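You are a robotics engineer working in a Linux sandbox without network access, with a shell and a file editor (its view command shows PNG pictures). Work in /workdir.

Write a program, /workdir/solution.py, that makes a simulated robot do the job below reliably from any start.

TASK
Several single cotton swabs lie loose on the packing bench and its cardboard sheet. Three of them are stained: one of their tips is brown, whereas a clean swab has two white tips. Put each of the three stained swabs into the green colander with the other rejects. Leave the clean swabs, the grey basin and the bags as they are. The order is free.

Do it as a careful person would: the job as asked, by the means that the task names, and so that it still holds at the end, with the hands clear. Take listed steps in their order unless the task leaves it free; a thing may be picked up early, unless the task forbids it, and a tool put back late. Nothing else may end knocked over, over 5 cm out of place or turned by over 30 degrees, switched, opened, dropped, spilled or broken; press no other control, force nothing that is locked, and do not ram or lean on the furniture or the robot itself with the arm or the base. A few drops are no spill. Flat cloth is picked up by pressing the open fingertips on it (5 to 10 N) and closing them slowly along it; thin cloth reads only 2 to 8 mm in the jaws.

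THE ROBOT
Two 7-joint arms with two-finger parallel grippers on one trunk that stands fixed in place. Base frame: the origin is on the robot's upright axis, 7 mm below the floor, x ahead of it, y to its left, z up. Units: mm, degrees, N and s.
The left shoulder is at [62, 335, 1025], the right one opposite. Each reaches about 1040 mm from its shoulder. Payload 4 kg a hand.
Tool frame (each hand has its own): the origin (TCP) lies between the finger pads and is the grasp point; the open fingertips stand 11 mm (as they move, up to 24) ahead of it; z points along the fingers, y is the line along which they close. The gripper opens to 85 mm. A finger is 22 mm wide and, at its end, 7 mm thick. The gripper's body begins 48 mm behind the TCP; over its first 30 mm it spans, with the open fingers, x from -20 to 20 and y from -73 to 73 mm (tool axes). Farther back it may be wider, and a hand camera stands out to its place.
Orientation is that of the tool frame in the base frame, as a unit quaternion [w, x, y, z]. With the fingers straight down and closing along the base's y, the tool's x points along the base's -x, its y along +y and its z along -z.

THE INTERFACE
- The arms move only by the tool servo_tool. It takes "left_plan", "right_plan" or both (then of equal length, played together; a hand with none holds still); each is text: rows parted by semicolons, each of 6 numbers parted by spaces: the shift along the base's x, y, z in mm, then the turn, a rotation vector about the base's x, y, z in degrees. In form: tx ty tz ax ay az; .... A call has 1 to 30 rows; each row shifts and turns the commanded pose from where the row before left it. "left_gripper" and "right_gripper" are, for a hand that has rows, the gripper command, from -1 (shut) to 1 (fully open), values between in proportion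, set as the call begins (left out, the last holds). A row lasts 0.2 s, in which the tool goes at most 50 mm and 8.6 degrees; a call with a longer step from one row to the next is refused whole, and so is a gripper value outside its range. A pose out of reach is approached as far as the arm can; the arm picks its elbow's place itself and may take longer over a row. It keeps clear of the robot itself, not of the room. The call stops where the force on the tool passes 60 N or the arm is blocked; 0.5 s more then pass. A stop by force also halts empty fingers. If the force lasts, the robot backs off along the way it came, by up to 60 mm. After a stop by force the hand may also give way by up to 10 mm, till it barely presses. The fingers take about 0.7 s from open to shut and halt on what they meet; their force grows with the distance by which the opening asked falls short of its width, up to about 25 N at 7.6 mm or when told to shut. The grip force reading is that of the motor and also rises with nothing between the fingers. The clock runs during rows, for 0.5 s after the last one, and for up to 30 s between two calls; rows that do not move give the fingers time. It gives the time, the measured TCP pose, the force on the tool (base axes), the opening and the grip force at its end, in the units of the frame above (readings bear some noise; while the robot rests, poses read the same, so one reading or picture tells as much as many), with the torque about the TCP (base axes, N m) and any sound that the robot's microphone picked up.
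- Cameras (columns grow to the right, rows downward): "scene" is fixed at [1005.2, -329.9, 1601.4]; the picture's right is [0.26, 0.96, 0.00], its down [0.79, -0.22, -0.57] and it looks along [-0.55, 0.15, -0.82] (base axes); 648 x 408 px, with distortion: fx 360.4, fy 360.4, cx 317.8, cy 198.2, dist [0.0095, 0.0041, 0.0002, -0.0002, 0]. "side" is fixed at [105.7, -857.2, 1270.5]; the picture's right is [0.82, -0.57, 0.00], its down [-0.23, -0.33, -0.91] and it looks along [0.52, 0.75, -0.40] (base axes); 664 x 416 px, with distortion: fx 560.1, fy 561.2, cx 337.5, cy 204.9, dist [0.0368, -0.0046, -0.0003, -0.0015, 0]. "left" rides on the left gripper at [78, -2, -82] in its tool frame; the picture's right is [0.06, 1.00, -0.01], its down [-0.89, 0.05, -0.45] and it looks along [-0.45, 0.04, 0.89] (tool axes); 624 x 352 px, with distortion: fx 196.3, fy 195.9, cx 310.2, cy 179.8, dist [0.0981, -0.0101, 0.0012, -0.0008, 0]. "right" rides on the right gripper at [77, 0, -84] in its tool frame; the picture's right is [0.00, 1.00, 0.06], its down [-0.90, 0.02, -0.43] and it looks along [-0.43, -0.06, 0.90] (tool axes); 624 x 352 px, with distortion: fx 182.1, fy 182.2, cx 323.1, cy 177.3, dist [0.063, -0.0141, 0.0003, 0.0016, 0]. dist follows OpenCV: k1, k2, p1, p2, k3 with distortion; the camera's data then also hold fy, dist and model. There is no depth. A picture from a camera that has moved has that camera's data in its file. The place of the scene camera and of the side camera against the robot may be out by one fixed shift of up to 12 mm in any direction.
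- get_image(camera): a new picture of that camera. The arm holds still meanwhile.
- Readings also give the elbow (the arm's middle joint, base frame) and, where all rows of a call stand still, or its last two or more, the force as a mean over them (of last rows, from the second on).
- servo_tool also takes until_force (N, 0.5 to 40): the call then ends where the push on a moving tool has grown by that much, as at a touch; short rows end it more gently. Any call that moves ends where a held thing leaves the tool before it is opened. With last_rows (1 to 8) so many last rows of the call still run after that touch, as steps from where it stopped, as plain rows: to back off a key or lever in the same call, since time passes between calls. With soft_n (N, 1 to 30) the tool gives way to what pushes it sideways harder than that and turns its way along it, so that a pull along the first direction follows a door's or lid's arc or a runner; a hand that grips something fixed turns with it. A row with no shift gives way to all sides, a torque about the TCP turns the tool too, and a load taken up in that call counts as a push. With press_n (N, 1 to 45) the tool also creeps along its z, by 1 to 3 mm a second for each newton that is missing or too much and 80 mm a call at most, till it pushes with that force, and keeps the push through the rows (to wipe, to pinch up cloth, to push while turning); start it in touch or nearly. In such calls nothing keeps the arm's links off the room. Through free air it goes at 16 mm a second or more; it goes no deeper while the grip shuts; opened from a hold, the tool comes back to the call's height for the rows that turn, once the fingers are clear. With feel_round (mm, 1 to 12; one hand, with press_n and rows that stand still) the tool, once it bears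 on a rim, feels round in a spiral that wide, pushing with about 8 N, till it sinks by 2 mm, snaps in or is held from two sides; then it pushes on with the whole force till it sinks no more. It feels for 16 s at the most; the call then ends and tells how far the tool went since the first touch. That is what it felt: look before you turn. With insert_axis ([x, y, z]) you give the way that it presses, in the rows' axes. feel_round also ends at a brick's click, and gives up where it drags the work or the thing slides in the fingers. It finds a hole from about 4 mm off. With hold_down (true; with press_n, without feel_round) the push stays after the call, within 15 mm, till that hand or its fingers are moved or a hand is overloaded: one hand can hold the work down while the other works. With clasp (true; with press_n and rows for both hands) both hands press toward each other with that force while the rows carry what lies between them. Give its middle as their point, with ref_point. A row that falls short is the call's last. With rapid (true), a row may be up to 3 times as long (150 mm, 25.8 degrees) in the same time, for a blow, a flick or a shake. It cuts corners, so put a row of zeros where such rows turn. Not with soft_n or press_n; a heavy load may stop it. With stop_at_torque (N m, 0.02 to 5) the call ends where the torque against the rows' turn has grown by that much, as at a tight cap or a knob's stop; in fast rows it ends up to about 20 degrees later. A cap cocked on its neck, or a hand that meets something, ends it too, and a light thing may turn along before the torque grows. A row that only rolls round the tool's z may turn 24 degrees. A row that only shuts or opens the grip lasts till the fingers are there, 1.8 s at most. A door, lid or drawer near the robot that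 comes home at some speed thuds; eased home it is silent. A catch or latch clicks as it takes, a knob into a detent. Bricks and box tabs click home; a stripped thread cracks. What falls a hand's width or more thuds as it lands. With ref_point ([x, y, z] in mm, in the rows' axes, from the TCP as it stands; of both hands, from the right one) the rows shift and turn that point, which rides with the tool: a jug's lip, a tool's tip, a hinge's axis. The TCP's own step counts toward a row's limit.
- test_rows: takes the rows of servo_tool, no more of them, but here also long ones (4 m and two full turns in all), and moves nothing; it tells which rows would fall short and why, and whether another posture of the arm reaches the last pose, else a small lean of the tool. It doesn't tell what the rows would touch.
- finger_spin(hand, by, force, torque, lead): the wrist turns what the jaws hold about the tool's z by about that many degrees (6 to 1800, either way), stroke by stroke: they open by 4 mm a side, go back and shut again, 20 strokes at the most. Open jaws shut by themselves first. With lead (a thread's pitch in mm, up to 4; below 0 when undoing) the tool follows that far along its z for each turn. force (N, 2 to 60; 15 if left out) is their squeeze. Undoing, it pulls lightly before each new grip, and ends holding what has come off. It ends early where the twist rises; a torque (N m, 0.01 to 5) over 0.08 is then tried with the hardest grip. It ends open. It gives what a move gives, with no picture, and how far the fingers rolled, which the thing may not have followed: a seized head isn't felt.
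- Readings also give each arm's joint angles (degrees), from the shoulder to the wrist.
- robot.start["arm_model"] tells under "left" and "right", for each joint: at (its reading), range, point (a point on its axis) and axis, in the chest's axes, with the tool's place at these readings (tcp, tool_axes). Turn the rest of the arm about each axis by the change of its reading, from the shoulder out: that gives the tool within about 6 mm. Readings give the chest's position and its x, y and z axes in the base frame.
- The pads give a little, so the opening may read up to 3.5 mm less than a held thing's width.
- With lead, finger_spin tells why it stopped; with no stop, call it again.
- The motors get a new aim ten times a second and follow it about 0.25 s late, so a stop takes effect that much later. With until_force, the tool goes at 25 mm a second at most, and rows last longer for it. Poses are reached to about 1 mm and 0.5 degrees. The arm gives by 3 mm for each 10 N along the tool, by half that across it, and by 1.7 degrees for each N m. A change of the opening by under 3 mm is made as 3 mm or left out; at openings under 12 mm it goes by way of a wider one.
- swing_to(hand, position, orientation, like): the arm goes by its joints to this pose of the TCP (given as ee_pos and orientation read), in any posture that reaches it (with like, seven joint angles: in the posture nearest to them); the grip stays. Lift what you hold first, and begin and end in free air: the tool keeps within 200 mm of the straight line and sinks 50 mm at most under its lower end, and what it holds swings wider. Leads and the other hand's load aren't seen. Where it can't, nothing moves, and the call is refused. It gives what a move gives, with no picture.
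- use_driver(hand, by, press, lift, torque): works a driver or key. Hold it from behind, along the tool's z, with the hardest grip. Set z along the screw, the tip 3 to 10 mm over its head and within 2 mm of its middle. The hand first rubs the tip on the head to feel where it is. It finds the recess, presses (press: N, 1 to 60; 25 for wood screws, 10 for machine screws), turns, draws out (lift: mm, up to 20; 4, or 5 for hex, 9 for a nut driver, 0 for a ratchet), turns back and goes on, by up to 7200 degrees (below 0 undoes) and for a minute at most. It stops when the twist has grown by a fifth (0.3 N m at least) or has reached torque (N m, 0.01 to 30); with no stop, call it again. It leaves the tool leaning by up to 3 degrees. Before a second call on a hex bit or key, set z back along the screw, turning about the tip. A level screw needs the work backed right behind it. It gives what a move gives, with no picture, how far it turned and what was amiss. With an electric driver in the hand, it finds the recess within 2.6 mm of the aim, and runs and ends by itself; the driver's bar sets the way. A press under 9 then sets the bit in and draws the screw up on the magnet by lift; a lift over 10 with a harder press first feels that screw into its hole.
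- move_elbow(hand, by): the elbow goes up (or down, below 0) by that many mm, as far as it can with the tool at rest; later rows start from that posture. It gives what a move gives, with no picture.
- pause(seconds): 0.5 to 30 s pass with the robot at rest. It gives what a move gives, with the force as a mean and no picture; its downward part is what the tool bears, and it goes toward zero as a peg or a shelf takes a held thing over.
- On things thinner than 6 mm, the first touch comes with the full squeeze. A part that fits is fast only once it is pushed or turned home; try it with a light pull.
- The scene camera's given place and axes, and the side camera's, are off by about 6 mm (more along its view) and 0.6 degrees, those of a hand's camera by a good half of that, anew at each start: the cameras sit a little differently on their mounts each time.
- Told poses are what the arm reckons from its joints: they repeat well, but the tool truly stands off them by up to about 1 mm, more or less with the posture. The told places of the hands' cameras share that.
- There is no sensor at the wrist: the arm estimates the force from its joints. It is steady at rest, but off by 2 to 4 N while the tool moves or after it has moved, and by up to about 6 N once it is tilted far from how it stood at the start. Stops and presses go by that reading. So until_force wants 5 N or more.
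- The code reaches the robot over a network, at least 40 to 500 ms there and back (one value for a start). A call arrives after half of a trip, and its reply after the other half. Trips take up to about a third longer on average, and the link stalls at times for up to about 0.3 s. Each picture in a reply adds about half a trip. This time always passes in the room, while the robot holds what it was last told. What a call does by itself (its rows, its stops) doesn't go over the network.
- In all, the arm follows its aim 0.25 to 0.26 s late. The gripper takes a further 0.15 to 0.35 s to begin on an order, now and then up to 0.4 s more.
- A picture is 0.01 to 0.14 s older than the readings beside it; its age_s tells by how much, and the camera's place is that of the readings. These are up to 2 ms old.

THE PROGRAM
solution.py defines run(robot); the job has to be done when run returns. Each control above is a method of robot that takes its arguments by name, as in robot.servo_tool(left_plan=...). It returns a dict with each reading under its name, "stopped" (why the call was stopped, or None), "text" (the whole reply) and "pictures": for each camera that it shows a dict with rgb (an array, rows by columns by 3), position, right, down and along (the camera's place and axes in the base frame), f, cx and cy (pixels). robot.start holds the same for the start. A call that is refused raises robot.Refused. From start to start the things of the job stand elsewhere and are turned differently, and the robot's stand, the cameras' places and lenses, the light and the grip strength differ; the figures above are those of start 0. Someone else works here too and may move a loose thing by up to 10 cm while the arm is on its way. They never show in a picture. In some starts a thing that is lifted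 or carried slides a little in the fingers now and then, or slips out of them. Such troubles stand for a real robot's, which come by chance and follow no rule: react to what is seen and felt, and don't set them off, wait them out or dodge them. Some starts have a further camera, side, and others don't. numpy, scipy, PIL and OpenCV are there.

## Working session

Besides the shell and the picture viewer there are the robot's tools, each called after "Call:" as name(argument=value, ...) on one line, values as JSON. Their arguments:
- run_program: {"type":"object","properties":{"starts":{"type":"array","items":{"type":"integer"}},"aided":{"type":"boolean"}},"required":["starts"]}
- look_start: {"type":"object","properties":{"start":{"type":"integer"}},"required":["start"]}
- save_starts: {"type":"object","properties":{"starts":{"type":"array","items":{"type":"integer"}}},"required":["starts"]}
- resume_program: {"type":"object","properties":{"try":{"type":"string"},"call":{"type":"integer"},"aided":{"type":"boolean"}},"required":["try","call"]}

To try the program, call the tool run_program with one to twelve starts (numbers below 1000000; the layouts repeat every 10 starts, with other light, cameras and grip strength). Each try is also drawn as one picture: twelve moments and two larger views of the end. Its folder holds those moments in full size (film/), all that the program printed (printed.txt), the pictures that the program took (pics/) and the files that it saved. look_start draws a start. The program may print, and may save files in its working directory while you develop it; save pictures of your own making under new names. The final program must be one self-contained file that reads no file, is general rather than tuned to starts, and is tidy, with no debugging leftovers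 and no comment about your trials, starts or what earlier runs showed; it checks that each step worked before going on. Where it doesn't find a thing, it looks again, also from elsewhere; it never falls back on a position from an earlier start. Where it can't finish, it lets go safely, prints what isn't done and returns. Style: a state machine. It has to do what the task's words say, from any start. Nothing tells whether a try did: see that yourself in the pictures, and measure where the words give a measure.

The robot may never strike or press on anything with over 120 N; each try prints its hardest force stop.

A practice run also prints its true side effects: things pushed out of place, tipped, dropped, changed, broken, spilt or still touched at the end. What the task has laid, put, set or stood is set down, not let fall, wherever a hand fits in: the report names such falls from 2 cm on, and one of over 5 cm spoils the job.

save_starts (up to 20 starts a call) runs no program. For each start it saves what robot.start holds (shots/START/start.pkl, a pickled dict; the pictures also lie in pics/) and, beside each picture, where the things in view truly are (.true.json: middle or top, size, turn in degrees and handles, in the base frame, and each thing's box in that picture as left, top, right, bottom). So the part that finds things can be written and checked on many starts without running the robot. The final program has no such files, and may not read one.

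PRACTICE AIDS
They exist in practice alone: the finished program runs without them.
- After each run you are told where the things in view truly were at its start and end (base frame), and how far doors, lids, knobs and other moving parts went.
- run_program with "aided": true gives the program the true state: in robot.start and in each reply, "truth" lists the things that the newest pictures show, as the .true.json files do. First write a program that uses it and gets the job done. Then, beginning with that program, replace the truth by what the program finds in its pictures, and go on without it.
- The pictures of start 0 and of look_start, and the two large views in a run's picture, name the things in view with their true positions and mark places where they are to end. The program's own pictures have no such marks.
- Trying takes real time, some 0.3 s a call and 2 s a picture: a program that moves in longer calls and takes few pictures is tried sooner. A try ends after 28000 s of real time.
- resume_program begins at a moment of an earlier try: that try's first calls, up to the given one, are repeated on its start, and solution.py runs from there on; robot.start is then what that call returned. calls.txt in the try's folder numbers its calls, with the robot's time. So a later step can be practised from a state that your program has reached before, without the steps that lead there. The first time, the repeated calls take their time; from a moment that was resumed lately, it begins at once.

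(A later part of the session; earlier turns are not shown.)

View /workdir/m.png

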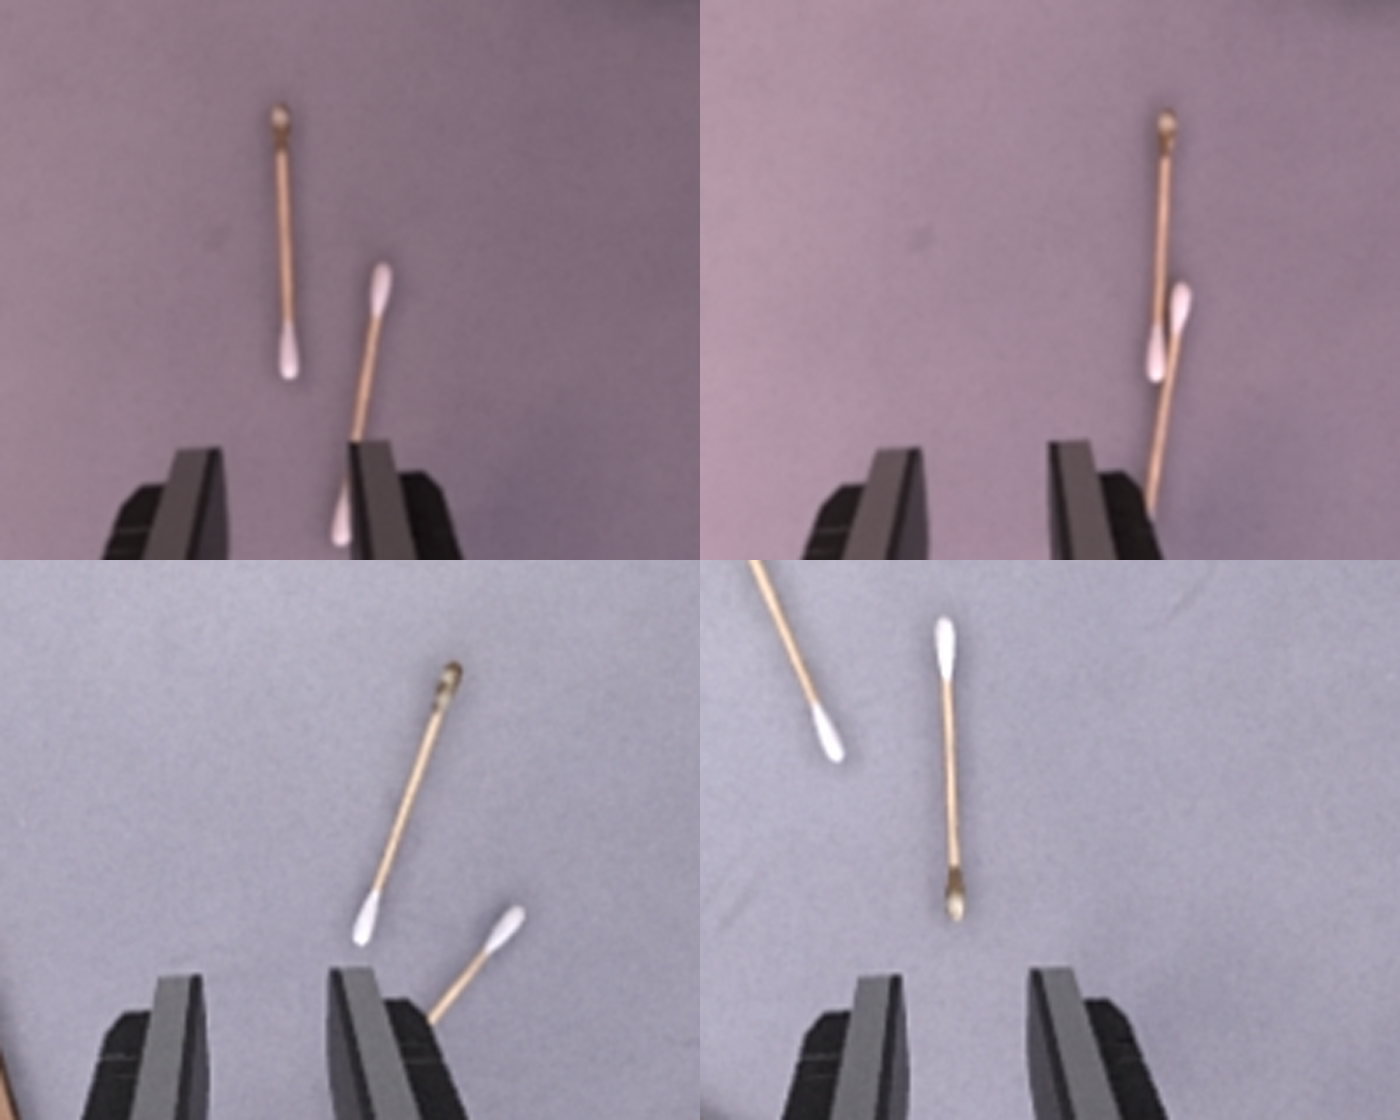

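```bash
cd /workdir && wc -l src/*.py && cat src/a_head.py src/e_plan.py
```

```text
   62 src/a_head.py
  197 src/b_vision.py
  228 src/c_room.py
  186 src/d_arm.py
  150 src/e_plan.py
  337 src/f_job.py
 1160 total
"""Put the three stained cotton swabs into the green colander.

The right hand's camera maps the bench and sorts the loose swabs by their tips.
Each stained one is checked from close by, pinched off the bench at the height
found by touch, carried low round the basin and laid on the heap of rejects.
Lengths are in mm and angles in degrees, in the base frame.
"""
from contextlib import suppress
from dataclasses import dataclass, field, replace
from itertools import combinations, product

import cv2
import numpy as np
from scipy import ndimage
from scipy.spatial.transform import Rotation

STAINED_COUNT = 3
SWAB_HALF = 37.0        # half the length of a swab
SWAB_TIP = 30.5         # from its middle to the middle of a cotton tip
SWAB_RADIUS = 2.5       # of a tip: the stick lies this high over the bench
COLANDER_RADIUS = 76.0  # nominal; both are scaled to what the pictures show
COLANDER_HEIGHT = 58.0
BASIN_RADIUS = 105.0
BASIN_HEIGHT = 72.0     # with the swabs heaped in it
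POST_RADIUS = 24.0      # the bench dogs, with a margin
POST_HEIGHT = 102.0

FINGERTIP = 24.0        # the nearly shut fingertips stand this far ahead of the TCP
FINGER_HALF = 11.0      # half the width of a finger
FINGER_THICK = 7.5
UP = np.array([0.0, 0.0, 1.0])


def heading(yaw):
    """The level unit vector at this angle from the base's x."""
    return np.array([np.cos(np.radians(yaw)), np.sin(np.radians(yaw)), 0.0])


def bearing(vector):
    return float(np.degrees(np.arctan2(vector[1], vector[0])))


def wrap(angle, period=360.0):
    return (angle + period / 2) % period - period / 2


def apart(a, b):
    """Level distance between points."""
    return np.linalg.norm(np.asarray(a)[..., :2] - np.asarray(b)[..., :2], axis=-1)


def at_height(point, z):
    return np.array([point[0], point[1], z], float)


def level_grid(middle, half, step):
    """A square of points round the middle, at its height; rows run along x."""
    span = np.arange(-half, half + step / 2, step)
    x, y = np.meshgrid(span, span, indexing="ij")
    return middle + np.stack([x, y, np.zeros_like(x)], -1)


# ---------------------------------------------------------------- planning

CLEARANCE = 15.0        # kept between the travelling hand and the room
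PITCHES = range(2, 48, 5)
NUDGE_RADIUS = 56.0     # from the tip that a swab turns about to the fingers that sweep it round


@dataclass
class Grasp:
    pose: Pose
    opening: float
    shift: float        # how far ahead of its middle the swab is pinched


def eased(arm, room, pose, clearance=CLEARANCE):
    """The pose, changed just enough to be clear of the things and the wall and in the arm's reach."""
    for _ in range(80):
        body, stretch = pose.body(), arm.stretch(pose)
        if room.things_gap(body) < clearance:
            pose = pose.shifted(6 * UP)
        elif room.wall_gap(body) < clearance:
            pose = pose.shifted(6 * heading(room.wall.yaw + 135))
        elif stretch > STRETCH[1] + 4:
            pose = pose.shifted(6 * heading(bearing(arm.shoulder - pose.wrist())))
        elif stretch < STRETCH[0] - 4 and pose.pitch > 2:
            pose = replace(pose, pitch=pose.pitch - 1)
        else:
            break
    return pose


def route(arm, room, poses):
    """A path from the hand's pose by way of the poses that keeps off the room."""
    path, last = [], arm.pose()
    for pose in poses:
        path += last.toward(pose, 30.0)
        last = pose
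    between = [eased(arm, room, pose) for pose in path[:-1]]
    return between + path[-1:]


def crowding(room, pose):
    """The cost of standing near the room's things; endless if the hand could touch them."""
    body = pose.body()
    gap = min(room.things_gap(body), room.wall_gap(body) - 5)
    return np.inf if gap < 5 else max(0.0, 30 - gap)


def strain(arm, room, pose):
    """The cost of working in a pose; endless if it is out of reach or too near the room."""
    stretch = arm.stretch(pose)
    if arm.twist(pose) > 130 or not STRETCH[0] < stretch < STRETCH[1]:
        return np.inf
    return crowding(room, pose) + 0.15 * max(0.0, stretch - STRETCH[1] + 25)


def plan_grasp(arm, room, swab, marks=(), neighbours=(), failed=()):
    """The best way to pinch the swab's stick, clear of marks and neighbouring swabs (points), or None.

    Both fingertips have to rest on the bench, so the hand only leans along the stick.
    """
    best, grasp = np.inf, None
    outward = bearing(swab.middle - arm.shoulder)
    for end, pitch, shift in product((0, 180), PITCHES, (0, -7, 7, -13, 13)):
        yaw = outward + wrap(swab.yaw + end - outward)
        pose = Pose(at_height(swab.middle + shift * heading(yaw), room.bench), yaw, pitch)
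        cost = (strain(arm, room, pose) + 0.3 * abs(pitch - 22) + 0.4 * abs(shift) + 0.05 * abs(yaw - outward)
                + sum(8 * (abs(miss.pose.pitch - pitch) < 10) + 8 * (miss.shift == shift) for miss in failed))
        if cost >= best:
            continue
        for opening, aside, extra in ((20, 0, 0), (14, 0, 3), (14, -2.5, 6), (14, 2.5, 6)):
            placed = pose.shifted(aside * heading(yaw + 90))
            total = (cost + extra + 4 * max(0.0, 5 - finger_room(placed, opening, marks))
                     + 5 * max(0.0, 18 - finger_room(placed, opening, neighbours)))
            if total < best:
                best, grasp = total, Grasp(placed, opening, shift)
    return grasp


def plan_nudge(arm, room, swab, neighbours):
    """A stroke of the shut fingertips that turns the swab toward a lie in which it can be pinched, or None."""
    best, stroke = np.inf, None
    outward = bearing(swab.middle - arm.shoulder)
    for way, sense in product((swab.yaw, swab.yaw + 180), (-1, 1)):
        pivot = at_height(swab.middle - SWAB_TIP * heading(way), room.bench)
        lies = (replace(swab, middle=pivot + SWAB_TIP * heading(yaw), yaw=yaw)
                for yaw in way + sense * np.arange(10, 91, 10))
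        turn = next((abs(lie.yaw - way) for lie in lies if plan_grasp(arm, room, lie)), None)
        if turn is None:
            continue
        yaws = way + sense * np.arange(-20, min(turn, 40) + 25, 10)
        swept = np.array([pivot + radius * heading(yaw) for yaw in yaws for radius in (0, 25, 50, 70)])
        free = min([edge.inside(swept).min() for edge in room.edges]
                   + [apart(swept, point).min() for point in neighbours], default=np.inf)
        if free < 5:
            continue
        for aside, pitch in product((0, -20, 20, -40, 40), PITCHES[3:]):
            poses = [Pose(pivot + NUDGE_RADIUS * heading(yaw), outward + aside, pitch) for yaw in yaws[:-2]]
            cost = (max(strain(arm, room, pose) for pose in poses) + max(0.0, 40 - free)
                    + 0.3 * turn + 0.4 * pitch + 0.1 * abs(aside))
            if cost < best:
                best, stroke = cost, poses
    return stroke


def finger_room(pose, opening, marks):
    """How far the nearest mark lies outside the patch that the fingers sweep."""
    if len(marks) == 0:
        return np.inf
    along = abs((marks - pose.tip) @ heading(pose.yaw)) - FINGER_HALF
    across = abs((marks - pose.tip) @ heading(pose.yaw + 90)) - opening / 2 - FINGER_THICK
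    return np.maximum(along, across).min()


def plan_release(arm, room, grasp, aside):
    """A pose that holds the swab level over the colander's middle, at the rim's height."""
    top = room.colander.top
    outward = bearing(top - arm.shoulder)

    def cost(pose):
        return (0.1 * abs(pose.yaw - outward) + min(crowding(room, pose.shifted(30 * UP)), 100)
                + max(0.0, STRETCH[0] + 15 - arm.stretch(pose)))

    return min((Pose(top + grasp.shift * heading(yaw) + aside * heading(yaw + 90), yaw, grasp.pose.pitch)
                for yaw in outward - np.arange(0, 100, 10)), key=cost)


def carry_poses(room, start, end):
    """Poses that lead low over the bench and round the basin, so that a lost swab can be taken again."""
    spots = [pose.tip for pose in start.toward(end, 25.0)]
    if room.basin:
        centre = room.basin.top
        first = bearing(start.tip - centre)
        sweep = wrap(bearing(end.tip - centre) - first)
        turns = [abs(wrap(bearing(spot - centre) - first)) for spot in spots]
        radii = np.maximum(apart(spots, centre), room.basin.radius + 55)
        spots, last = [], 0.0
        for turn, radius in zip(turns, radii):
            parts = np.linspace(last, turn, int(abs(turn - last) // 11) + 2)[1:]
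            spots += [centre + radius * heading(first + np.sign(sweep) * part) for part in parts]
            last = turn
    poses = []
    for number, spot in enumerate(spots, 1):
        share = min(1.0, 1.5 * number / len(spots))
        from_bowls = min(apart(spot, bowl.top) - bowl.radius for bowl in room.bowls())
        z = np.interp(from_bowls, [105, 165], [end.tip[2], start.tip[2]])
        poses.append(Pose(at_height(spot, z), start.yaw + share * (end.yaw - start.yaw), end.pitch))
    return [start.at(poses[0].tip[2])] + poses + [end]
```

```bash
cd /workdir && cat src/f_job.py
```

```text
# ---------------------------------------------------------------- the job

LOOK_PITCH = 26.0       # the hand's camera then looks straight down
OVERVIEW = Pose(np.array([450.0, -170.0, 975.0]), 25.0, LOOK_PITCH)
OVERVIEW_POSTURE = [23, 3, 0, 120, 0, 31, 0]
# Places to look from, as distance and bearing from the shoulder; together they cover the arm's reach.
SURVEY = [(480, 4), (370, 24), (440, 48), (640, 36), (690, 14), (670, -4)]
SEARCH = [(420, 58), (570, 52), (720, 38), (770, 20), (770, 2), (640, -6), (620, 14), (580, 32), (470, 12), (400, 34)]
# Places to look for the wall from: along the bench's right edge from the colander, and in from that edge.
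WALL_LOOKS = [(540, 250), (470, 150)]
MAX_ROUNDS = 10         # of looking the bench over
MAX_INSPECTIONS = 40
MAX_MISSES = 6          # on one swab


class Job:
    """The state machine: each state is a method that returns the next one."""

    def __init__(self, robot):
        self.robot = robot
        self.arm = Arm(robot, "right")
        self.room = None
        self.empty_width = 0.0
        self.height_error = None    # bench as felt less bench as seen
        self.queue = []             # swabs that look stained
        self.dismissed = []         # swabs that a close look cleared, or that can't be taken
        self.misses = []            # (swab, grasp) of the pinches that failed
        self.target = self.grasp = self.stroke = self.release_pose = None
        self.doubted = False
        self.delivered = self.rounds = self.searches = self.inspections = 0
        self.left_over = 0

    def run(self):
        state = self.prepare
        while state:
            print('STATE', state.__name__)  #DEV
            try:
                state = state()
            except self.robot.Refused as refusal:
                print(f"A call was refused: {refusal}")
                state = {self.put_back: self.finish, self.finish: self.report}.get(state, self.put_back)

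    # ---- helpers

    def holding(self):
        return 0.7 < self.arm.reading("width") - self.empty_width < 7

    def bench(self):
        """The bench's height for the fingertips."""
        return self.room.bench + (self.height_error or 0.0)

    def travel(self, goal, **options):
        """Take the empty hand to a pose in free air, over everything on the bench."""
        arm, room = self.arm, self.room
        for height in (100, 160):
            start = arm.pose()
            by_way_of = [start.at(max(start.tip[2], room.bench + height)),
                         goal.at(max(goal.tip[2], room.bench + height))]
            near = apart(start.tip, goal.tip) < 80 and height == 100
            if arm.follow(route(arm, room, [goal] if near else by_way_of + [goal]), **options):
                return True
        return False

    def rise(self, height, **options):
        pose = self.arm.pose()
        return self.arm.follow([pose.at(max(pose.tip[2], self.bench() + height))], step=12.0, **options)

    def touch_down(self, pose, opening):
        """Set the fingertips on the bench, the last part by feel; true if they rest on it."""
        above, below = (28, 35) if self.height_error is None else (14, 14)
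        return (self.travel(pose.at(self.bench() + above + 26), opening=opening)
                and self.arm.follow([pose.at(self.bench() + above)], step=14.0)
                and self.arm.feel_down(self.bench() - below))

    def look_from(self, spot, height, yaw, pitch=LOOK_PITCH):
        pose = Pose(at_height(spot, self.room.bench + height), yaw, pitch)
        self.travel(eased(self.arm, self.room, pose, 30), opening=0)
        return self.arm.look()

    def look_round(self, places, height, turn=0.0):
        return [self.look_from(self.arm.shoulder + distance * heading(yaw), height, yaw + turn)
                for distance, yaw in places]

    def list_stained(self, sightings):
        found = stained_ones(sightings)
        for s in [s for s in sightings if s.stained]: print('  seen', s.middle.round(), round(s.yaw), s.stained, s.plain, ' '.join(f'{k} {x:.2f}' for k, x in s.info.items()))  #DEV
        self.left_over = sum(swab.plain for swab in found)
        found = [swab for swab in found if not any(other.matches(swab) for other in self.dismissed)]
        plain = [swab for swab in found if swab.plain]
        self.queue = plain if plain or self.delivered >= STAINED_COUNT else found

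    def missed(self):
        self.misses.append((self.target, self.grasp))
        self.arm.grip(self.grasp.opening)
        self.rise(40)
        return self.inspect

    # ---- states

    def prepare(self):
        """Put the left hand out of the way and turn the right one's camera to the bench."""
        left = Arm(self.robot, "left")
        aside = at_height(left.shoulder + 380 * heading(20), max(left.position[2], 1060))
        if not left.shift_and_turn(aside, 20 - bearing(left.position - left.shoulder)):
            left.shift_and_turn(aside, 0)
        try:
            arrived = self.arm.swing(OVERVIEW, OVERVIEW_POSTURE)
        except self.robot.Refused:
            print('swing refused')  #DEV
            arrived = False
        if not arrived:
            self.arm.shift_and_turn(OVERVIEW.tcp(), -self.arm.reading("joint angles")[6])
            if not self.arm.follow([OVERVIEW]):
                return self.report
        self.arm.play([np.zeros(6)] * 8, opening=0)
        self.empty_width = min(self.arm.reading("width"), 1.0)
        return self.find_bench

    def find_bench(self):
        """Find the colander from high up, and by it about how high the bench is."""
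        for shift in ((0, 0, 0), (-30, 180, 0), (150, 100, 0), (150, -100, 0)):
            self.arm.follow([OVERVIEW.shifted(shift)])
            view = self.arm.look()
            bench = rough_bench_height(view)
            colander = bench and find_colander([view], bench)
            if colander:
                self.room = Room(bench, colander)
                return self.measure_room
        print("The green colander was not found.")
        return self.report

    def measure_room(self):
        """Map the bench, its things and its swabs, keeping away from where the wall may be."""
        views = self.look_round(SURVEY[:-1], 160)
        self.arm.centre_camera(views)
        self.room = rough = map_room(views, self.room.bench) or self.room
        wall_views = [self.look_from(edge.point + along * heading(edge.yaw) + inside * heading(edge.yaw + 90),
                                     200, edge.yaw + 20, LOOK_PITCH + 14)
                      for edge in rough.edges[:1] for along, inside in WALL_LOOKS]
        sightings = [swab for view in views + wall_views for swab in loose_swabs(view, rough)]
        self.room = map_room(views + wall_views, bench_height(sightings, rough.bench)) or rough
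        if wall_views:
            self.room.wall = find_wall(wall_views, (self.room.edges or rough.edges)[0])
        print('ROOM', rough.bench, self.room)  #DEV
        for swab in sightings:
            swab.middle = along_sight(swab.eye, swab.middle, self.room.bench + SWAB_RADIUS)
        self.list_stained(sightings)
        return self.choose

    def survey(self):
        """Look the whole bench over for stained swabs that are still there."""
        self.rounds += 1
        self.arm.raise_elbow()
        views = self.look_round(SURVEY, 150)
        self.list_stained([swab for view in views for swab in loose_swabs(view, self.room)])
        if self.rounds >= MAX_ROUNDS or self.inspections >= MAX_INSPECTIONS:
            return self.finish
        if self.queue:
            return self.choose
        return self.finish if self.delivered >= STAINED_COUNT else self.search

    def search(self):
        """A swab is missing: look again from other places, lower down."""
        if self.searches >= 2:
            return self.finish
        self.searches += 1
        self.dismissed = []
        views = self.look_round(SEARCH, 110, turn=25 * (self.searches - 1))
        self.list_stained([swab for view in views for swab in loose_swabs(view, self.room)])
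        return self.choose if self.queue else self.search

    def choose(self):
        if not self.queue or self.inspections >= MAX_INSPECTIONS:
            return self.survey
        self.target = min(self.queue, key=lambda swab: apart(swab.middle, self.room.colander.top))
        self.queue.remove(self.target)
        self.doubted = False
        return self.inspect

    def inspect(self):
        """Look at the target from close by: is it there, is it stained, and how can it be taken?"""
        arm, room, expected = self.arm, self.room, self.target
        self.inspections += 1
        if self.inspections > MAX_INSPECTIONS:
            return self.survey
        grasp = plan_grasp(arm, room, expected)
        over = grasp.pose if grasp else Pose(expected.middle, bearing(expected.middle - arm.shoulder), LOOK_PITCH)
        hover = over.at(room.bench + 60).shifted(-(25 + 1.4 * over.pitch) * heading(over.yaw))
        self.travel(eased(arm, room, hover), opening=20)
        view = arm.look()
        swabs = loose_swabs(view, room)
        for s in swabs: print('  near', s.middle.round(1), round(s.yaw), s.stained, s.plain, ' '.join(f'{k} {x:.2f}' for k, x in s.info.items()))  #DEV
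        stained = [swab for swab in swabs if swab.plain or swab.stained and swab.matches(expected, 12)]
        if not stained:
            if any(swab.matches(expected) for swab in swabs) or not expected.plain:
                self.dismissed.append(expected)
            return self.choose
        self.target = min(stained, key=lambda swab: apart(swab.middle, expected.middle))
        self.queue = [swab for swab in self.queue if not swab.matches(self.target, 10)]
        if not self.target.matches(expected, 12):
            self.doubted = False
            return self.inspect
        failed = [grasp for swab, grasp in self.misses if apart(swab.middle, self.target.middle) < 25]
        neighbours = np.array([point for swab in swabs if swab is not self.target for point in swab.line()])
        self.grasp = plan_grasp(arm, room, self.target, ground_marks(view, self.target), neighbours, failed[1:])
        print('  grasp', self.grasp, self.grasp and finger_room(self.grasp.pose, self.grasp.opening, ground_marks(view, self.target)))  #DEV
        if self.grasp and len(failed) < MAX_MISSES:
            return self.straddle
        self.stroke = None if self.grasp else plan_nudge(arm, room, self.target, neighbours)
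        if self.stroke:
            return self.nudge
        self.dismissed.append(self.target)
        return self.choose

    def nudge(self):
        """The swab lies crosswise at the end of the arm's reach: sweep one end round, then look again."""
        arm, start = self.arm, self.stroke[0]
        print('  stroke', start, self.stroke[-1], len(self.stroke))  #DEV
        if self.touch_down(start, opening=0):
            z = arm.pose().tip[2] + 0.5
            arm.follow([pose.at(z) for pose in self.stroke[1:]], step=3.5, until_force=12.0)
        self.rise(40)
        return self.inspect

    def straddle(self):
        """Set the open fingers on the bench either side of the stick, and see that it still lies there."""
        arm, swab = self.arm, self.target
        if not self.touch_down(self.grasp.pose, self.grasp.opening):
            return self.missed()
        view = arm.look()
        found = measure_swab(view, swab.middle, swab.yaw, slide=10)
        print('  between', found and ((found.middle - swab.middle).round(1), found.stained, found.info), 'touch', arm.pose().tip[2] - self.room.bench)  #DEV
        if not (found and found.matches(swab, 4.5)) and not self.doubted:
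            self.doubted = True
            self.rise(40)
            return self.inspect
        return self.pinch

    def pinch(self):
        """Shut the fingers while they bear lightly on the bench, lift, and feel for the stick."""
        arm = self.arm
        felt = arm.pose().tip[2] - self.room.bench
        arm.grip(0, press=1.5)
        if not self.holding() or arm.reading("width") - self.empty_width > 3.6:
            return self.missed()
        self.height_error = felt if self.height_error is None else min(self.height_error, felt)
        self.rise(35)
        return self.carry if self.holding() else self.missed()

    def carry(self):
        """Bring the swab over the colander."""
        arm, room = self.arm, self.room
        aside = (0, -9, 9)[self.delivered % 3]
        self.release_pose = plan_release(arm, room, self.grasp, aside).shifted(self.height_error * UP)
        for _ in range(3):
            poses = carry_poses(room, arm.pose(), self.release_pose.shifted(25 * UP))
            arrived = arm.follow(route(arm, room, poses), step=35.0)
            if not self.holding():
                return self.lost
            if arrived:
                return self.aim
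        return self.put_back

    def aim(self):
        """See that the colander stands under the hand; follow it if it has been moved."""
        arm, room = self.arm, self.room
        known, over = room.colander, arm.pose()
        for back, up in ((0, 0), (70, 50), (90, 150)):
            if up:
                arm.follow([over.shifted(up * UP - back * heading(over.yaw))], step=25.0)
            if not self.holding():
                return self.lost
            rim = find_rim(arm.look(), known.top[2])
            print('  rim', rim, rim and rim.score)  #DEV
            if rim:
                room.colander = Drum(rim.top, known.radius)
                return self.lay if apart(rim.top, known.top) < 8 and not up else self.carry
        print("The green colander was not found again.")
        return self.put_back

    def lay(self):
        """Lower the swab to just over the heap, see that the colander is still under it, and let go."""
        arm = self.arm
        if arm.feel_down(self.release_pose.tip[2] - 2, force=6.0):
            arm.follow([arm.pose().shifted(2 * UP)])
        if not self.holding():
            return self.lost
        rim = find_rim(arm.look(), self.room.colander.top[2])
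        print('  rim', rim, rim and rim.score)  #DEV
        if rim and apart(rim.top, arm.pose().tip) > 25:
            arm.follow([self.release_pose.shifted(25 * UP)], step=12.0)
            return self.aim
        arm.grip(14)
        if self.holding():
            arm.grip(20)
        if self.holding():
            return self.put_back
        self.delivered += 1
        self.rise(110)
        return self.choose

    def lost(self):
        """The swab has left the fingers: look where it went."""
        pose = self.arm.pose()
        if apart(pose.tip, self.room.colander.top) < self.room.colander.radius - SWAB_HALF:
            self.delivered += 1
        self.arm.grip(14)
        self.rise(110)
        return self.survey

    def put_back(self):
        """The job can't go on: set a held swab down where it was taken."""
        if self.grasp and self.holding():
            self.travel(self.grasp.pose.at(self.bench() + 40))
            self.arm.feel_down(self.bench() - 5)
            self.arm.grip(self.grasp.opening)
        return self.finish

    def finish(self):
        if self.room:
            self.rise(40)
            self.travel(OVERVIEW)
        return self.report

    def report(self):
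        missing = max(STAINED_COUNT - self.delivered, self.left_over)
        if missing > 0:
            print(f"Not done: {missing} stained swab(s) could not be put into the colander.")
        else:
            print("Done: the stained swabs are in the colander, and none is left on the bench.")


def run(robot):
    np.set_printoptions(precision=1, suppress=True, legacy='1.25', linewidth=200)  #DEV
    Job(robot).run()
    print(' ' * 2200)  #DEV
```

```bash
cd /workdir && cat src/b_vision.py src/d_arm.py
```

```text
# ---------------------------------------------------------------- pictures

class View:
    """A picture whose log colours can be read at points of the room."""

    def __init__(self, picture):
        self.eye = np.asarray(picture["position"], float)
        self.axes = np.array([picture[k] for k in ("right", "down", "along")], float)
        self.focal = np.array([picture["f"], picture.get("fy", picture["f"])])
        self.centre = np.array([picture["cx"], picture["cy"]])
        self.distortion = picture.get("dist", np.zeros(5))
        self.colour = np.log(np.asarray(picture["rgb"], np.float32) + 8)
        self.clear = np.ones(self.colour.shape[:2], np.uint8)

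    def pixels(self, points):
        local = (points - self.eye) @ self.axes.T
        depth = np.maximum(local[..., 2], 1.0)
        x, y = local[..., 0] / depth, local[..., 1] / depth
        k1, k2, p1, p2, k3 = self.distortion
        r2 = np.minimum(x * x + y * y, 4.5)
        radial = 1 + r2 * (k1 + r2 * (k2 + r2 * k3))
        bent = np.stack([x * radial + 2 * p1 * x * y + p2 * (r2 + 2 * x * x),
                         y * radial + 2 * p2 * x * y + p1 * (r2 + 2 * y * y)], -1)
        pixels = bent * self.focal + self.centre
        pixels[(r2 >= 4.5) | (depth <= 1.0)] = -100.0
        return pixels.astype(np.float32)

    def read(self, points, image=None, mode=cv2.INTER_CUBIC, border=cv2.BORDER_REPLICATE):
        """The values of an image (the colours, if left out) where the points show."""
        image = self.colour if image is None else image
        where = self.pixels(points).reshape(len(points), -1, 2)
        values = cv2.remap(image, where, None, mode, borderMode=border)
        return values.reshape(points.shape[:-1] + image.shape[2:])

    def marked(self, points, mask):
        """Which points show on the mask, with no finger in front of them."""
        mask = mask.astype(np.uint8) & self.clear
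        return self.read(points, mask, cv2.INTER_NEAREST, cv2.BORDER_CONSTANT) > 0

    def sees(self, points):
        return self.marked(points, self.clear)

    def hide(self, corners):
        """Mark what lies behind a convex body as unseen."""
        pixels = self.pixels(np.vstack([np.linspace(a, b, 8) for a, b in combinations(corners, 2)]))
        outline = cv2.convexHull(pixels[pixels[:, 1] > -100]).round().astype(np.int32)
        cv2.fillConvexPoly(self.clear, outline, 0)

    def tint(self, weights):
        """A blend of the log colours, less the cast of the whole picture."""
        blend = cv2.GaussianBlur(self.colour, (0, 0), 0.8) @ np.float32(weights)
        return blend - np.percentile(blend[self.clear > 0], 30)

    def footprint(self, z, step, spread=1.5):
        """A grid over the part of a level plane that the picture shows well."""
        foot, half = at_height(self.eye, z), spread * (self.eye[2] - z)
        coarse = level_grid(foot, half, 10.0)
        shown = coarse[self.sees(coarse) & (apart(coarse, foot) < half)]
        low, high = shown.min(0) - 10, shown.max(0) + 10
        x, y = np.mgrid[low[0]:high[0]:step, low[1]:high[1]:step]
        return np.stack([x, y, np.full_like(x, z)], -1)


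def along_sight(eye, point, z):
    """Where the line of sight through the point meets the height z."""
    return eye + (point - eye) * (z - eye[2]) / (point[2] - eye[2])


def crossing(sights):
    """The point nearest to lines of sight (eye, point), and by how much it misses them."""
    ways = [(point - eye) / np.linalg.norm(point - eye) for eye, point in sights]
    across = [np.eye(3) - np.outer(way, way) for way in ways]
    pull = sum(a @ eye for a, (eye, _) in zip(across, sights))
    point = np.linalg.lstsq(sum(across), pull, rcond=None)[0]
    return point, max(np.linalg.norm(a @ (point - eye)) for a, (eye, _) in zip(across, sights))


# ---------------------------------------------------------------- swabs

@dataclass(eq=False)
class Swab:
    middle: np.ndarray
    yaw: float          # toward its whiter tip
    eye: np.ndarray     # where it was seen from
    fit: float          # how well it matches the shape of a swab
    stained: bool
    plain: bool         # the brown tip stands out, and nothing lies against the swab
    info: dict = None  #DEV

    def line(self, count=15):
        return self.middle + np.linspace(-SWAB_HALF, SWAB_HALF, count)[:, None] * heading(self.yaw)

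    def matches(self, other, slack=7.0):
        """Whether both are sightings of one swab that has not moved."""
        shift = other.middle - self.middle
        return (abs(shift @ heading(self.yaw + 90)) < slack and abs(shift @ heading(self.yaw)) < 30
                and abs(wrap(other.yaw - self.yaw, 180)) < 15)


def strip(view, middle, yaw, half_length, half_width):
    """Colours on a 1 mm grid laid along a line; rows run along it."""
    s, t = np.mgrid[-half_length:half_length + 1, -half_width:half_width + 1]
    return view.read(middle + s[..., None] * heading(yaw) + t[..., None] * heading(yaw + 90))


def standing_out(colours):
    """How far each line of a strip differs from both its flanks; a mere step gives zero."""
    smooth = cv2.blur(colours, (3, 3))
    left, line, right = smooth[:, 1:-13], smooth[:, 7:-7], smooth[:, 13:-1]
    return line - np.clip(line, np.minimum(left, right), np.maximum(left, right))


def woodiness(contrast):
    """A wooden stick is redder than its ground, and yellower than a grey one."""
    return contrast[..., 0] + 0.6 * np.maximum(-contrast[..., 2], 0)


def align_swab(view, middle, yaw, turns, slide):
    """The best match near a guess of a stick with a white tip: (fit, middle, yaw)."""
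    def mean(signal, first, last):
        total = np.cumsum(signal, 0)
        rows = np.arange(2 * slide + 1) + 50
        return (total[rows + last] - total[rows + first - 1]) / (last - first + 1)

    best = (-np.inf, middle, yaw)
    for turn in turns:
        seen = standing_out(strip(view, middle, yaw + turn, slide + 50, 11))
        for way, contrast in ((yaw + turn, seen), (yaw + turn + 180, seen[::-1, ::-1])):
            wood, white = woodiness(contrast), contrast.min(-1)
            body = np.minimum(np.abs(contrast).max(-1), 0.25)
            stick = np.min([mean(wood, s, s + 10) for s in (-21, -10, 0, 11)], 0)
            fit = (2 * stick + mean(wood, -22, 22) + mean(white, 25, 36) - mean(body, 38, 46)
                   + mean(body, -36, -25) - mean(body, -46, -38))
            i, j = np.unravel_index(fit.argmax(), fit.shape)
            if fit[i, j] > best[0]:
                place = middle + (i - slide) * heading(way) + (j - 4) * heading(way + 90)
                best = (float(fit[i, j]), place, wrap(way))
    return best


def measure_swab(view, middle, yaw, slide=24):
    """The swab that lies about here, if the picture shows the whole of one."""
    fit, middle, yaw = align_swab(view, middle, yaw, (-8, -4, 0, 4, 8), slide)
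    if fit < 0.15:
        return None
    fit, middle, yaw = align_swab(view, middle, yaw, (-2, -1, 0, 1, 2), 3)
    if not view.sees(middle + np.outer([-38, -27, 27, 38], heading(yaw))).all():
        return None
    colours = strip(view, middle, yaw, 52, 11)
    contrast = standing_out(colours)[:, 4]
    s = np.arange(-52, 53)
    on_stick, on_white, on_other = abs(s) <= 20, abs(s - SWAB_TIP) <= 3.5, abs(s + SWAB_TIP) <= 3.5
    stick, white, other = (colours[on, 10:13].mean((0, 1)) for on in (on_stick, on_white, on_other))
    wood = np.percentile(woodiness(contrast[on_stick]), 15)
    shine = contrast[on_white].min(-1).mean()
    overrun = max(np.median(woodiness(contrast[s * end >= 42])) for end in (-1, 1))
    dull = min(colours[abs(s + middle) <= 2, 10:13, 0].mean() for middle in range(26, 33))
    tan = (stick - white) @ [1, 0, -1]
    flanks = [colours[10:-10, side, 1] for side in (slice(0, 6), slice(17, 23))]
    clutter = [np.median(np.abs(f - ndimage.median_filter(f, (15, 5))).max(1)) for f in flanks]
    info = dict(wood=wood, shine=shine, over=overrun, tan=tan, c0=min(clutter), c1=max(clutter), dB=white[2] - other[2], dR=stick[0] - dull, yel=(other - white) @ [1, 0, -1], rg=(other - white) @ [1, -1, 0], out=np.abs(contrast[on_other].mean(0)).max())  #DEV
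    if wood < 0.035 or shine < 0.025 or tan < 0.04 or overrun > 0.8 * wood or min(clutter) > 0.09:
        return None
    brown = other - white
    darker, yellower = -brown[2], brown[0] - brown[2]   # than the white tip
    duller = stick[0] - dull                            # than the stick
    clear = shine > 0.15 and np.abs(contrast[on_other].mean(0)).max() > 0.06 and max(clutter) < 0.07
    strong = darker > 0.32 and duller > 0.13 and darker + duller > 0.62
    faint = darker > 0.25 and duller > 0.04 and darker + duller + 2 * yellower > 0.55   # a blotch's pale side
    stained = 0.04 < yellower < 1.0 and brown[0] > brown[1] and (strong or faint and clear)
    return Swab(middle, yaw, view.eye, fit, bool(stained), bool(stained and clear), info)


def find_swabs(view, z, allowed):
    """The single swabs that a picture shows on a top at height z, where allowed(points) holds."""
    grid = view.footprint(z + SWAB_RADIUS, 1.5)
    wood = view.read(grid, view.colour @ np.float32([1, 0, -0.4]))
    x, y = np.mgrid[-16:17, -16:17] * 1.5
    yaws, answers = np.arange(0, 180, 10), []
    for yaw in yaws:
        c, s, _ = heading(yaw)
        along, across = x * c + y * s, (y * c - x * s) / 2.0
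        kernel = (1 - across ** 2) * np.exp(-across ** 2 / 2 - (along / 19) ** 6)
        kernel = (kernel - kernel.mean()) / kernel[kernel > 0].sum()
        answers.append(cv2.filter2D(wood, -1, kernel))
    ridge, turned = np.max(answers, 0), np.argmax(answers, 0)
    ridge *= view.sees(grid) & allowed(grid)
    peaks = np.argwhere((ridge > 0.025) & (ridge == ndimage.maximum_filter(ridge, 7)))
    peaks = sorted(map(tuple, peaks), key=lambda peak: -ridge[peak])[:90]
    found = filter(None, (measure_swab(view, grid[peak], yaws[turned[peak]]) for peak in peaks))
    swabs = []
    for swab in sorted(found, key=lambda swab: -swab.fit):
        if allowed(swab.middle) and not any(known.matches(swab, 3.5) for known in swabs):
            swabs.append(swab)
    return swabs


# ---------------------------------------------------------------- the arm

WRIST = 310.0           # from the TCP back to the wrist's middle
STRETCH = (290.0, 724.0)  # how near to and far from the shoulder the wrist may be
HAND_BOXES = [          # tool frame: x from, x to, half width along y, z from, z to
    (-11, 11, 19, -20, 24),     # fingers
    (-19, 19, 46, -50, -20),    # their links
    (-20, 20, 69, -100, -50),   # knuckles
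    (-58, 44, 40, -140, -80),   # body
    (44, 107, 25, -118, -78),   # camera
    (44, 107, 47, -165, -140),  # wrist sensor
    (-47, 47, 47, -340, -140),  # wrist
]


def box_points(x0, x1, y0, y1, z0, z1, step):
    spans = [np.linspace(a, b, int(np.ceil(abs(b - a) / step)) + 1) for a, b in ((x0, x1), (y0, y1), (z0, z1))]
    return np.array(list(product(*spans)))


HAND_POINTS = np.vstack([box_points(x0, x1, -y, y, z0, z1, 25) for x0, x1, y, z0, z1 in HAND_BOXES])


@dataclass(frozen=True, eq=False)
class Pose:
    """A pose of the hand in which the fingers close along a level line."""
    tip: np.ndarray     # where a stick is pinched, at the height of the fingers' lowest edge
    yaw: float          # toward the camera's side
    pitch: float        # how far the hand leans back from the camera's side

    def axes(self):
        ahead, lean = heading(self.yaw), np.radians(self.pitch)
        return np.column_stack([np.cos(lean) * ahead + np.sin(lean) * UP, heading(self.yaw - 90),
                                np.sin(lean) * ahead - np.cos(lean) * UP])

    def tcp(self):
        slope = np.tan(np.radians(max(self.pitch, 1.0)))
        lead = (min(2 * FINGER_HALF, SWAB_RADIUS / slope) - SWAB_RADIUS * slope) / 2
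        return self.tip - lead * heading(self.yaw) - self.axes() @ [-FINGER_HALF, 0, FINGERTIP]

    def wrist(self):
        return self.tcp() - WRIST * self.axes()[:, 2]

    def body(self):
        return self.tcp() + HAND_POINTS @ self.axes().T

    def shifted(self, shift):
        return replace(self, tip=self.tip + shift)

    def at(self, z):
        return replace(self, tip=at_height(self.tip, z))

    def toward(self, other, step, turn=7.0):
        """Poses from here (left out) to the other, at most so far apart."""
        way = max(np.linalg.norm(other.tip - self.tip), np.linalg.norm(other.tcp() - self.tcp()))
        yaw, pitch = other.yaw - self.yaw, other.pitch - self.pitch
        count = int(np.ceil(max(way / step, np.hypot(yaw, pitch) / turn, 1)))
        return [Pose(self.tip + k * (other.tip - self.tip), self.yaw + k * yaw, self.pitch + k * pitch)
                for k in np.arange(1, count + 1) / count]


def plan_text(rows):
    return "; ".join(" ".join(f"{value:.3f}" for value in row) for row in rows)


class Arm:
    """One arm with its gripper and camera; keeps track of the commanded pose."""

    def __init__(self, robot, side):
        self.robot, self.side, self.reply = robot, side, robot.start
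        chest = np.array(robot.start["chest axes"]).T
        self.shoulder = robot.start["chest position"] + chest @ robot.start["arm_model"][side]["point"][1]
        self.position, self.rotation = self.measured()
        self.camera_error = 0.0     # along the tool's y

    def reading(self, name):
        return self.reply[f"{self.side}_{name}"]

    def measured(self):
        w, x, y, z = self.reading("orientation")
        return np.array(self.reading("ee_pos"), float), Rotation.from_quat([x, y, z, w])

    def pose(self):
        axes = self.rotation.as_matrix()
        pose = Pose(np.zeros(3), wrap(bearing(axes[:, 1]) + 90), np.degrees(np.arcsin(axes[2, 0])))
        return pose.shifted(self.position - pose.tcp())

    def stretch(self, pose):
        return np.linalg.norm(pose.wrist() - self.shoulder)

    def twist(self, pose):
        """About how far the last joint is from the middle of its range."""
        return abs(pose.yaw - bearing(pose.wrist() - self.shoulder))

    def note(self, reply):
        """Take in a reply; true if the hand is where it was sent."""
        self.reply = reply
        position, rotation = self.measured()
        arrived = (not reply["stopped"] and np.linalg.norm(position - self.position) < 6
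                   and np.degrees((rotation * self.rotation.inv()).magnitude()) < 2.5)
        print('   ', reply['time'], self.side, arrived, position, (position - self.position).round(1), self.reading('width'), self.reading('ft_force'), [round(a) for a in self.reading('joint angles')], (reply['stopped'] or '')[:75], reply.get('sound', ''))  #DEV
        if not arrived:
            self.position, self.rotation = position, rotation
        return arrived

    def play(self, rows, opening=None, **options):
        if opening is not None:
            options[f"{self.side}_gripper"] = opening / 42.5 - 1
        reply = self.robot.servo_tool(**{f"{self.side}_plan": plan_text(rows)}, **options)
        for row in rows:
            self.position = self.position + row[:3]
            self.rotation = Rotation.from_rotvec(row[3:], degrees=True) * self.rotation
        return self.note(reply)

    def follow(self, path, step=40.0, **options):
        """Go through the poses, so many mm a row; false if stopped or short of the end."""
        rows, last, position, rotation = [], self.pose(), self.position, self.rotation
        for goal in path:
            for pose in last.toward(goal, step):
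                turned = Rotation.from_matrix(pose.axes())
                rows.append(np.r_[pose.tcp() - position, (turned * rotation.inv()).as_rotvec(degrees=True)])
                position, rotation = pose.tcp(), turned
            last = goal
        rows = [part for row in rows for part in self.within_limits(row)]
        return all(self.play(rows[first:first + 30], **options) for first in range(0, len(rows), 30))

    @staticmethod
    def within_limits(row):
        count = int(np.ceil(max(np.linalg.norm(row[:3]) / 48, np.linalg.norm(row[3:]) / 8.3, 1)))
        return [row / count] * count

    def feel_down(self, z, force=7.0):
        """Sink slowly, no lower than z; true if something was touched."""
        self.follow([self.pose().at(z)], step=2.0, until_force=force)
        return "force" in (self.reply["stopped"] or "")

    def grip(self, opening, press=0.0):
        """Set the fingers' opening, aiming so many mm lower meanwhile."""
        self.play([np.r_[-press * UP, 0, 0, 0]] + [np.zeros(6)] * 4, opening)

    def swing(self, pose, like):
        """Go to the pose by the joints, in the posture nearest to the given angles."""
        rotation = Rotation.from_matrix(pose.axes())
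        x, y, z, w = map(float, rotation.as_quat())
        reply = self.robot.swing_to(hand=self.side, position=pose.tcp().tolist(),
                                    orientation=[w, x, y, z], like=like)
        self.position, self.rotation = pose.tcp(), rotation
        return self.note(reply)

    def raise_elbow(self):
        """Undo the sideways creep of the elbow that long tours bring."""
        with suppress(self.robot.Refused):
            self.note(self.robot.move_elbow(hand=self.side, by=100))

    def shift_and_turn(self, position, turn):
        return self.play(self.within_limits(np.r_[position - self.position, turn * UP]))

    def look(self):
        """A view from the hand's camera, with the gripper masked out."""
        view = View(self.robot.get_image(camera=self.side)["pictures"][self.side])
        position, rotation = self.measured()
        print('    LOOK', position.tolist(), self.reading('orientation'), self.reading('width'))  #DEV
        view.eye = view.eye - self.camera_error * view.axes[0]
        inner = self.reading("width") / 2 - 1
        finger = [(13, inner, 26), (13, inner + 11, 26), (13, inner, -16), (13, inner + 15, -16)]
        links = [(16, inner, -12), (16, inner + 16, -12), (20, inner + 38, -28), (20, 72, -66), (20, inner, -66)]
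        for part, side in product((finger, links), (-1, 1)):
            view.hide(position + rotation.apply([(face * x, side * y, z) for x, y, z in part for face in (-1, 1)]))
        return view

    def centre_camera(self, views):
        """Find the camera's sideways error from where the shut fingers show in the views, and correct them."""
        position, rotation = self.measured()
        lightest = np.max([view.colour.mean(-1) for view in views], 0)
        y, z = np.meshgrid(np.arange(-30, 30.1, 0.5), np.arange(-8, 15))
        face = np.stack([np.full_like(y, 7), y, z], -1)
        light = views[-1].read(position + face @ rotation.as_matrix().T, lightest)
        dark = light < (np.percentile(light, 10) + np.percentile(light, 80)) / 2
        middles = [(y[0, row].min() + y[0, row].max()) / 2 for row in dark if row.any()]
        print('camera error', np.round(middles, 1))  #DEV
        if middles and abs(np.median(middles)) < 9:
            self.camera_error = np.median(middles)
            for view in views:
                view.eye = view.eye - self.camera_error * view.axes[0]
```

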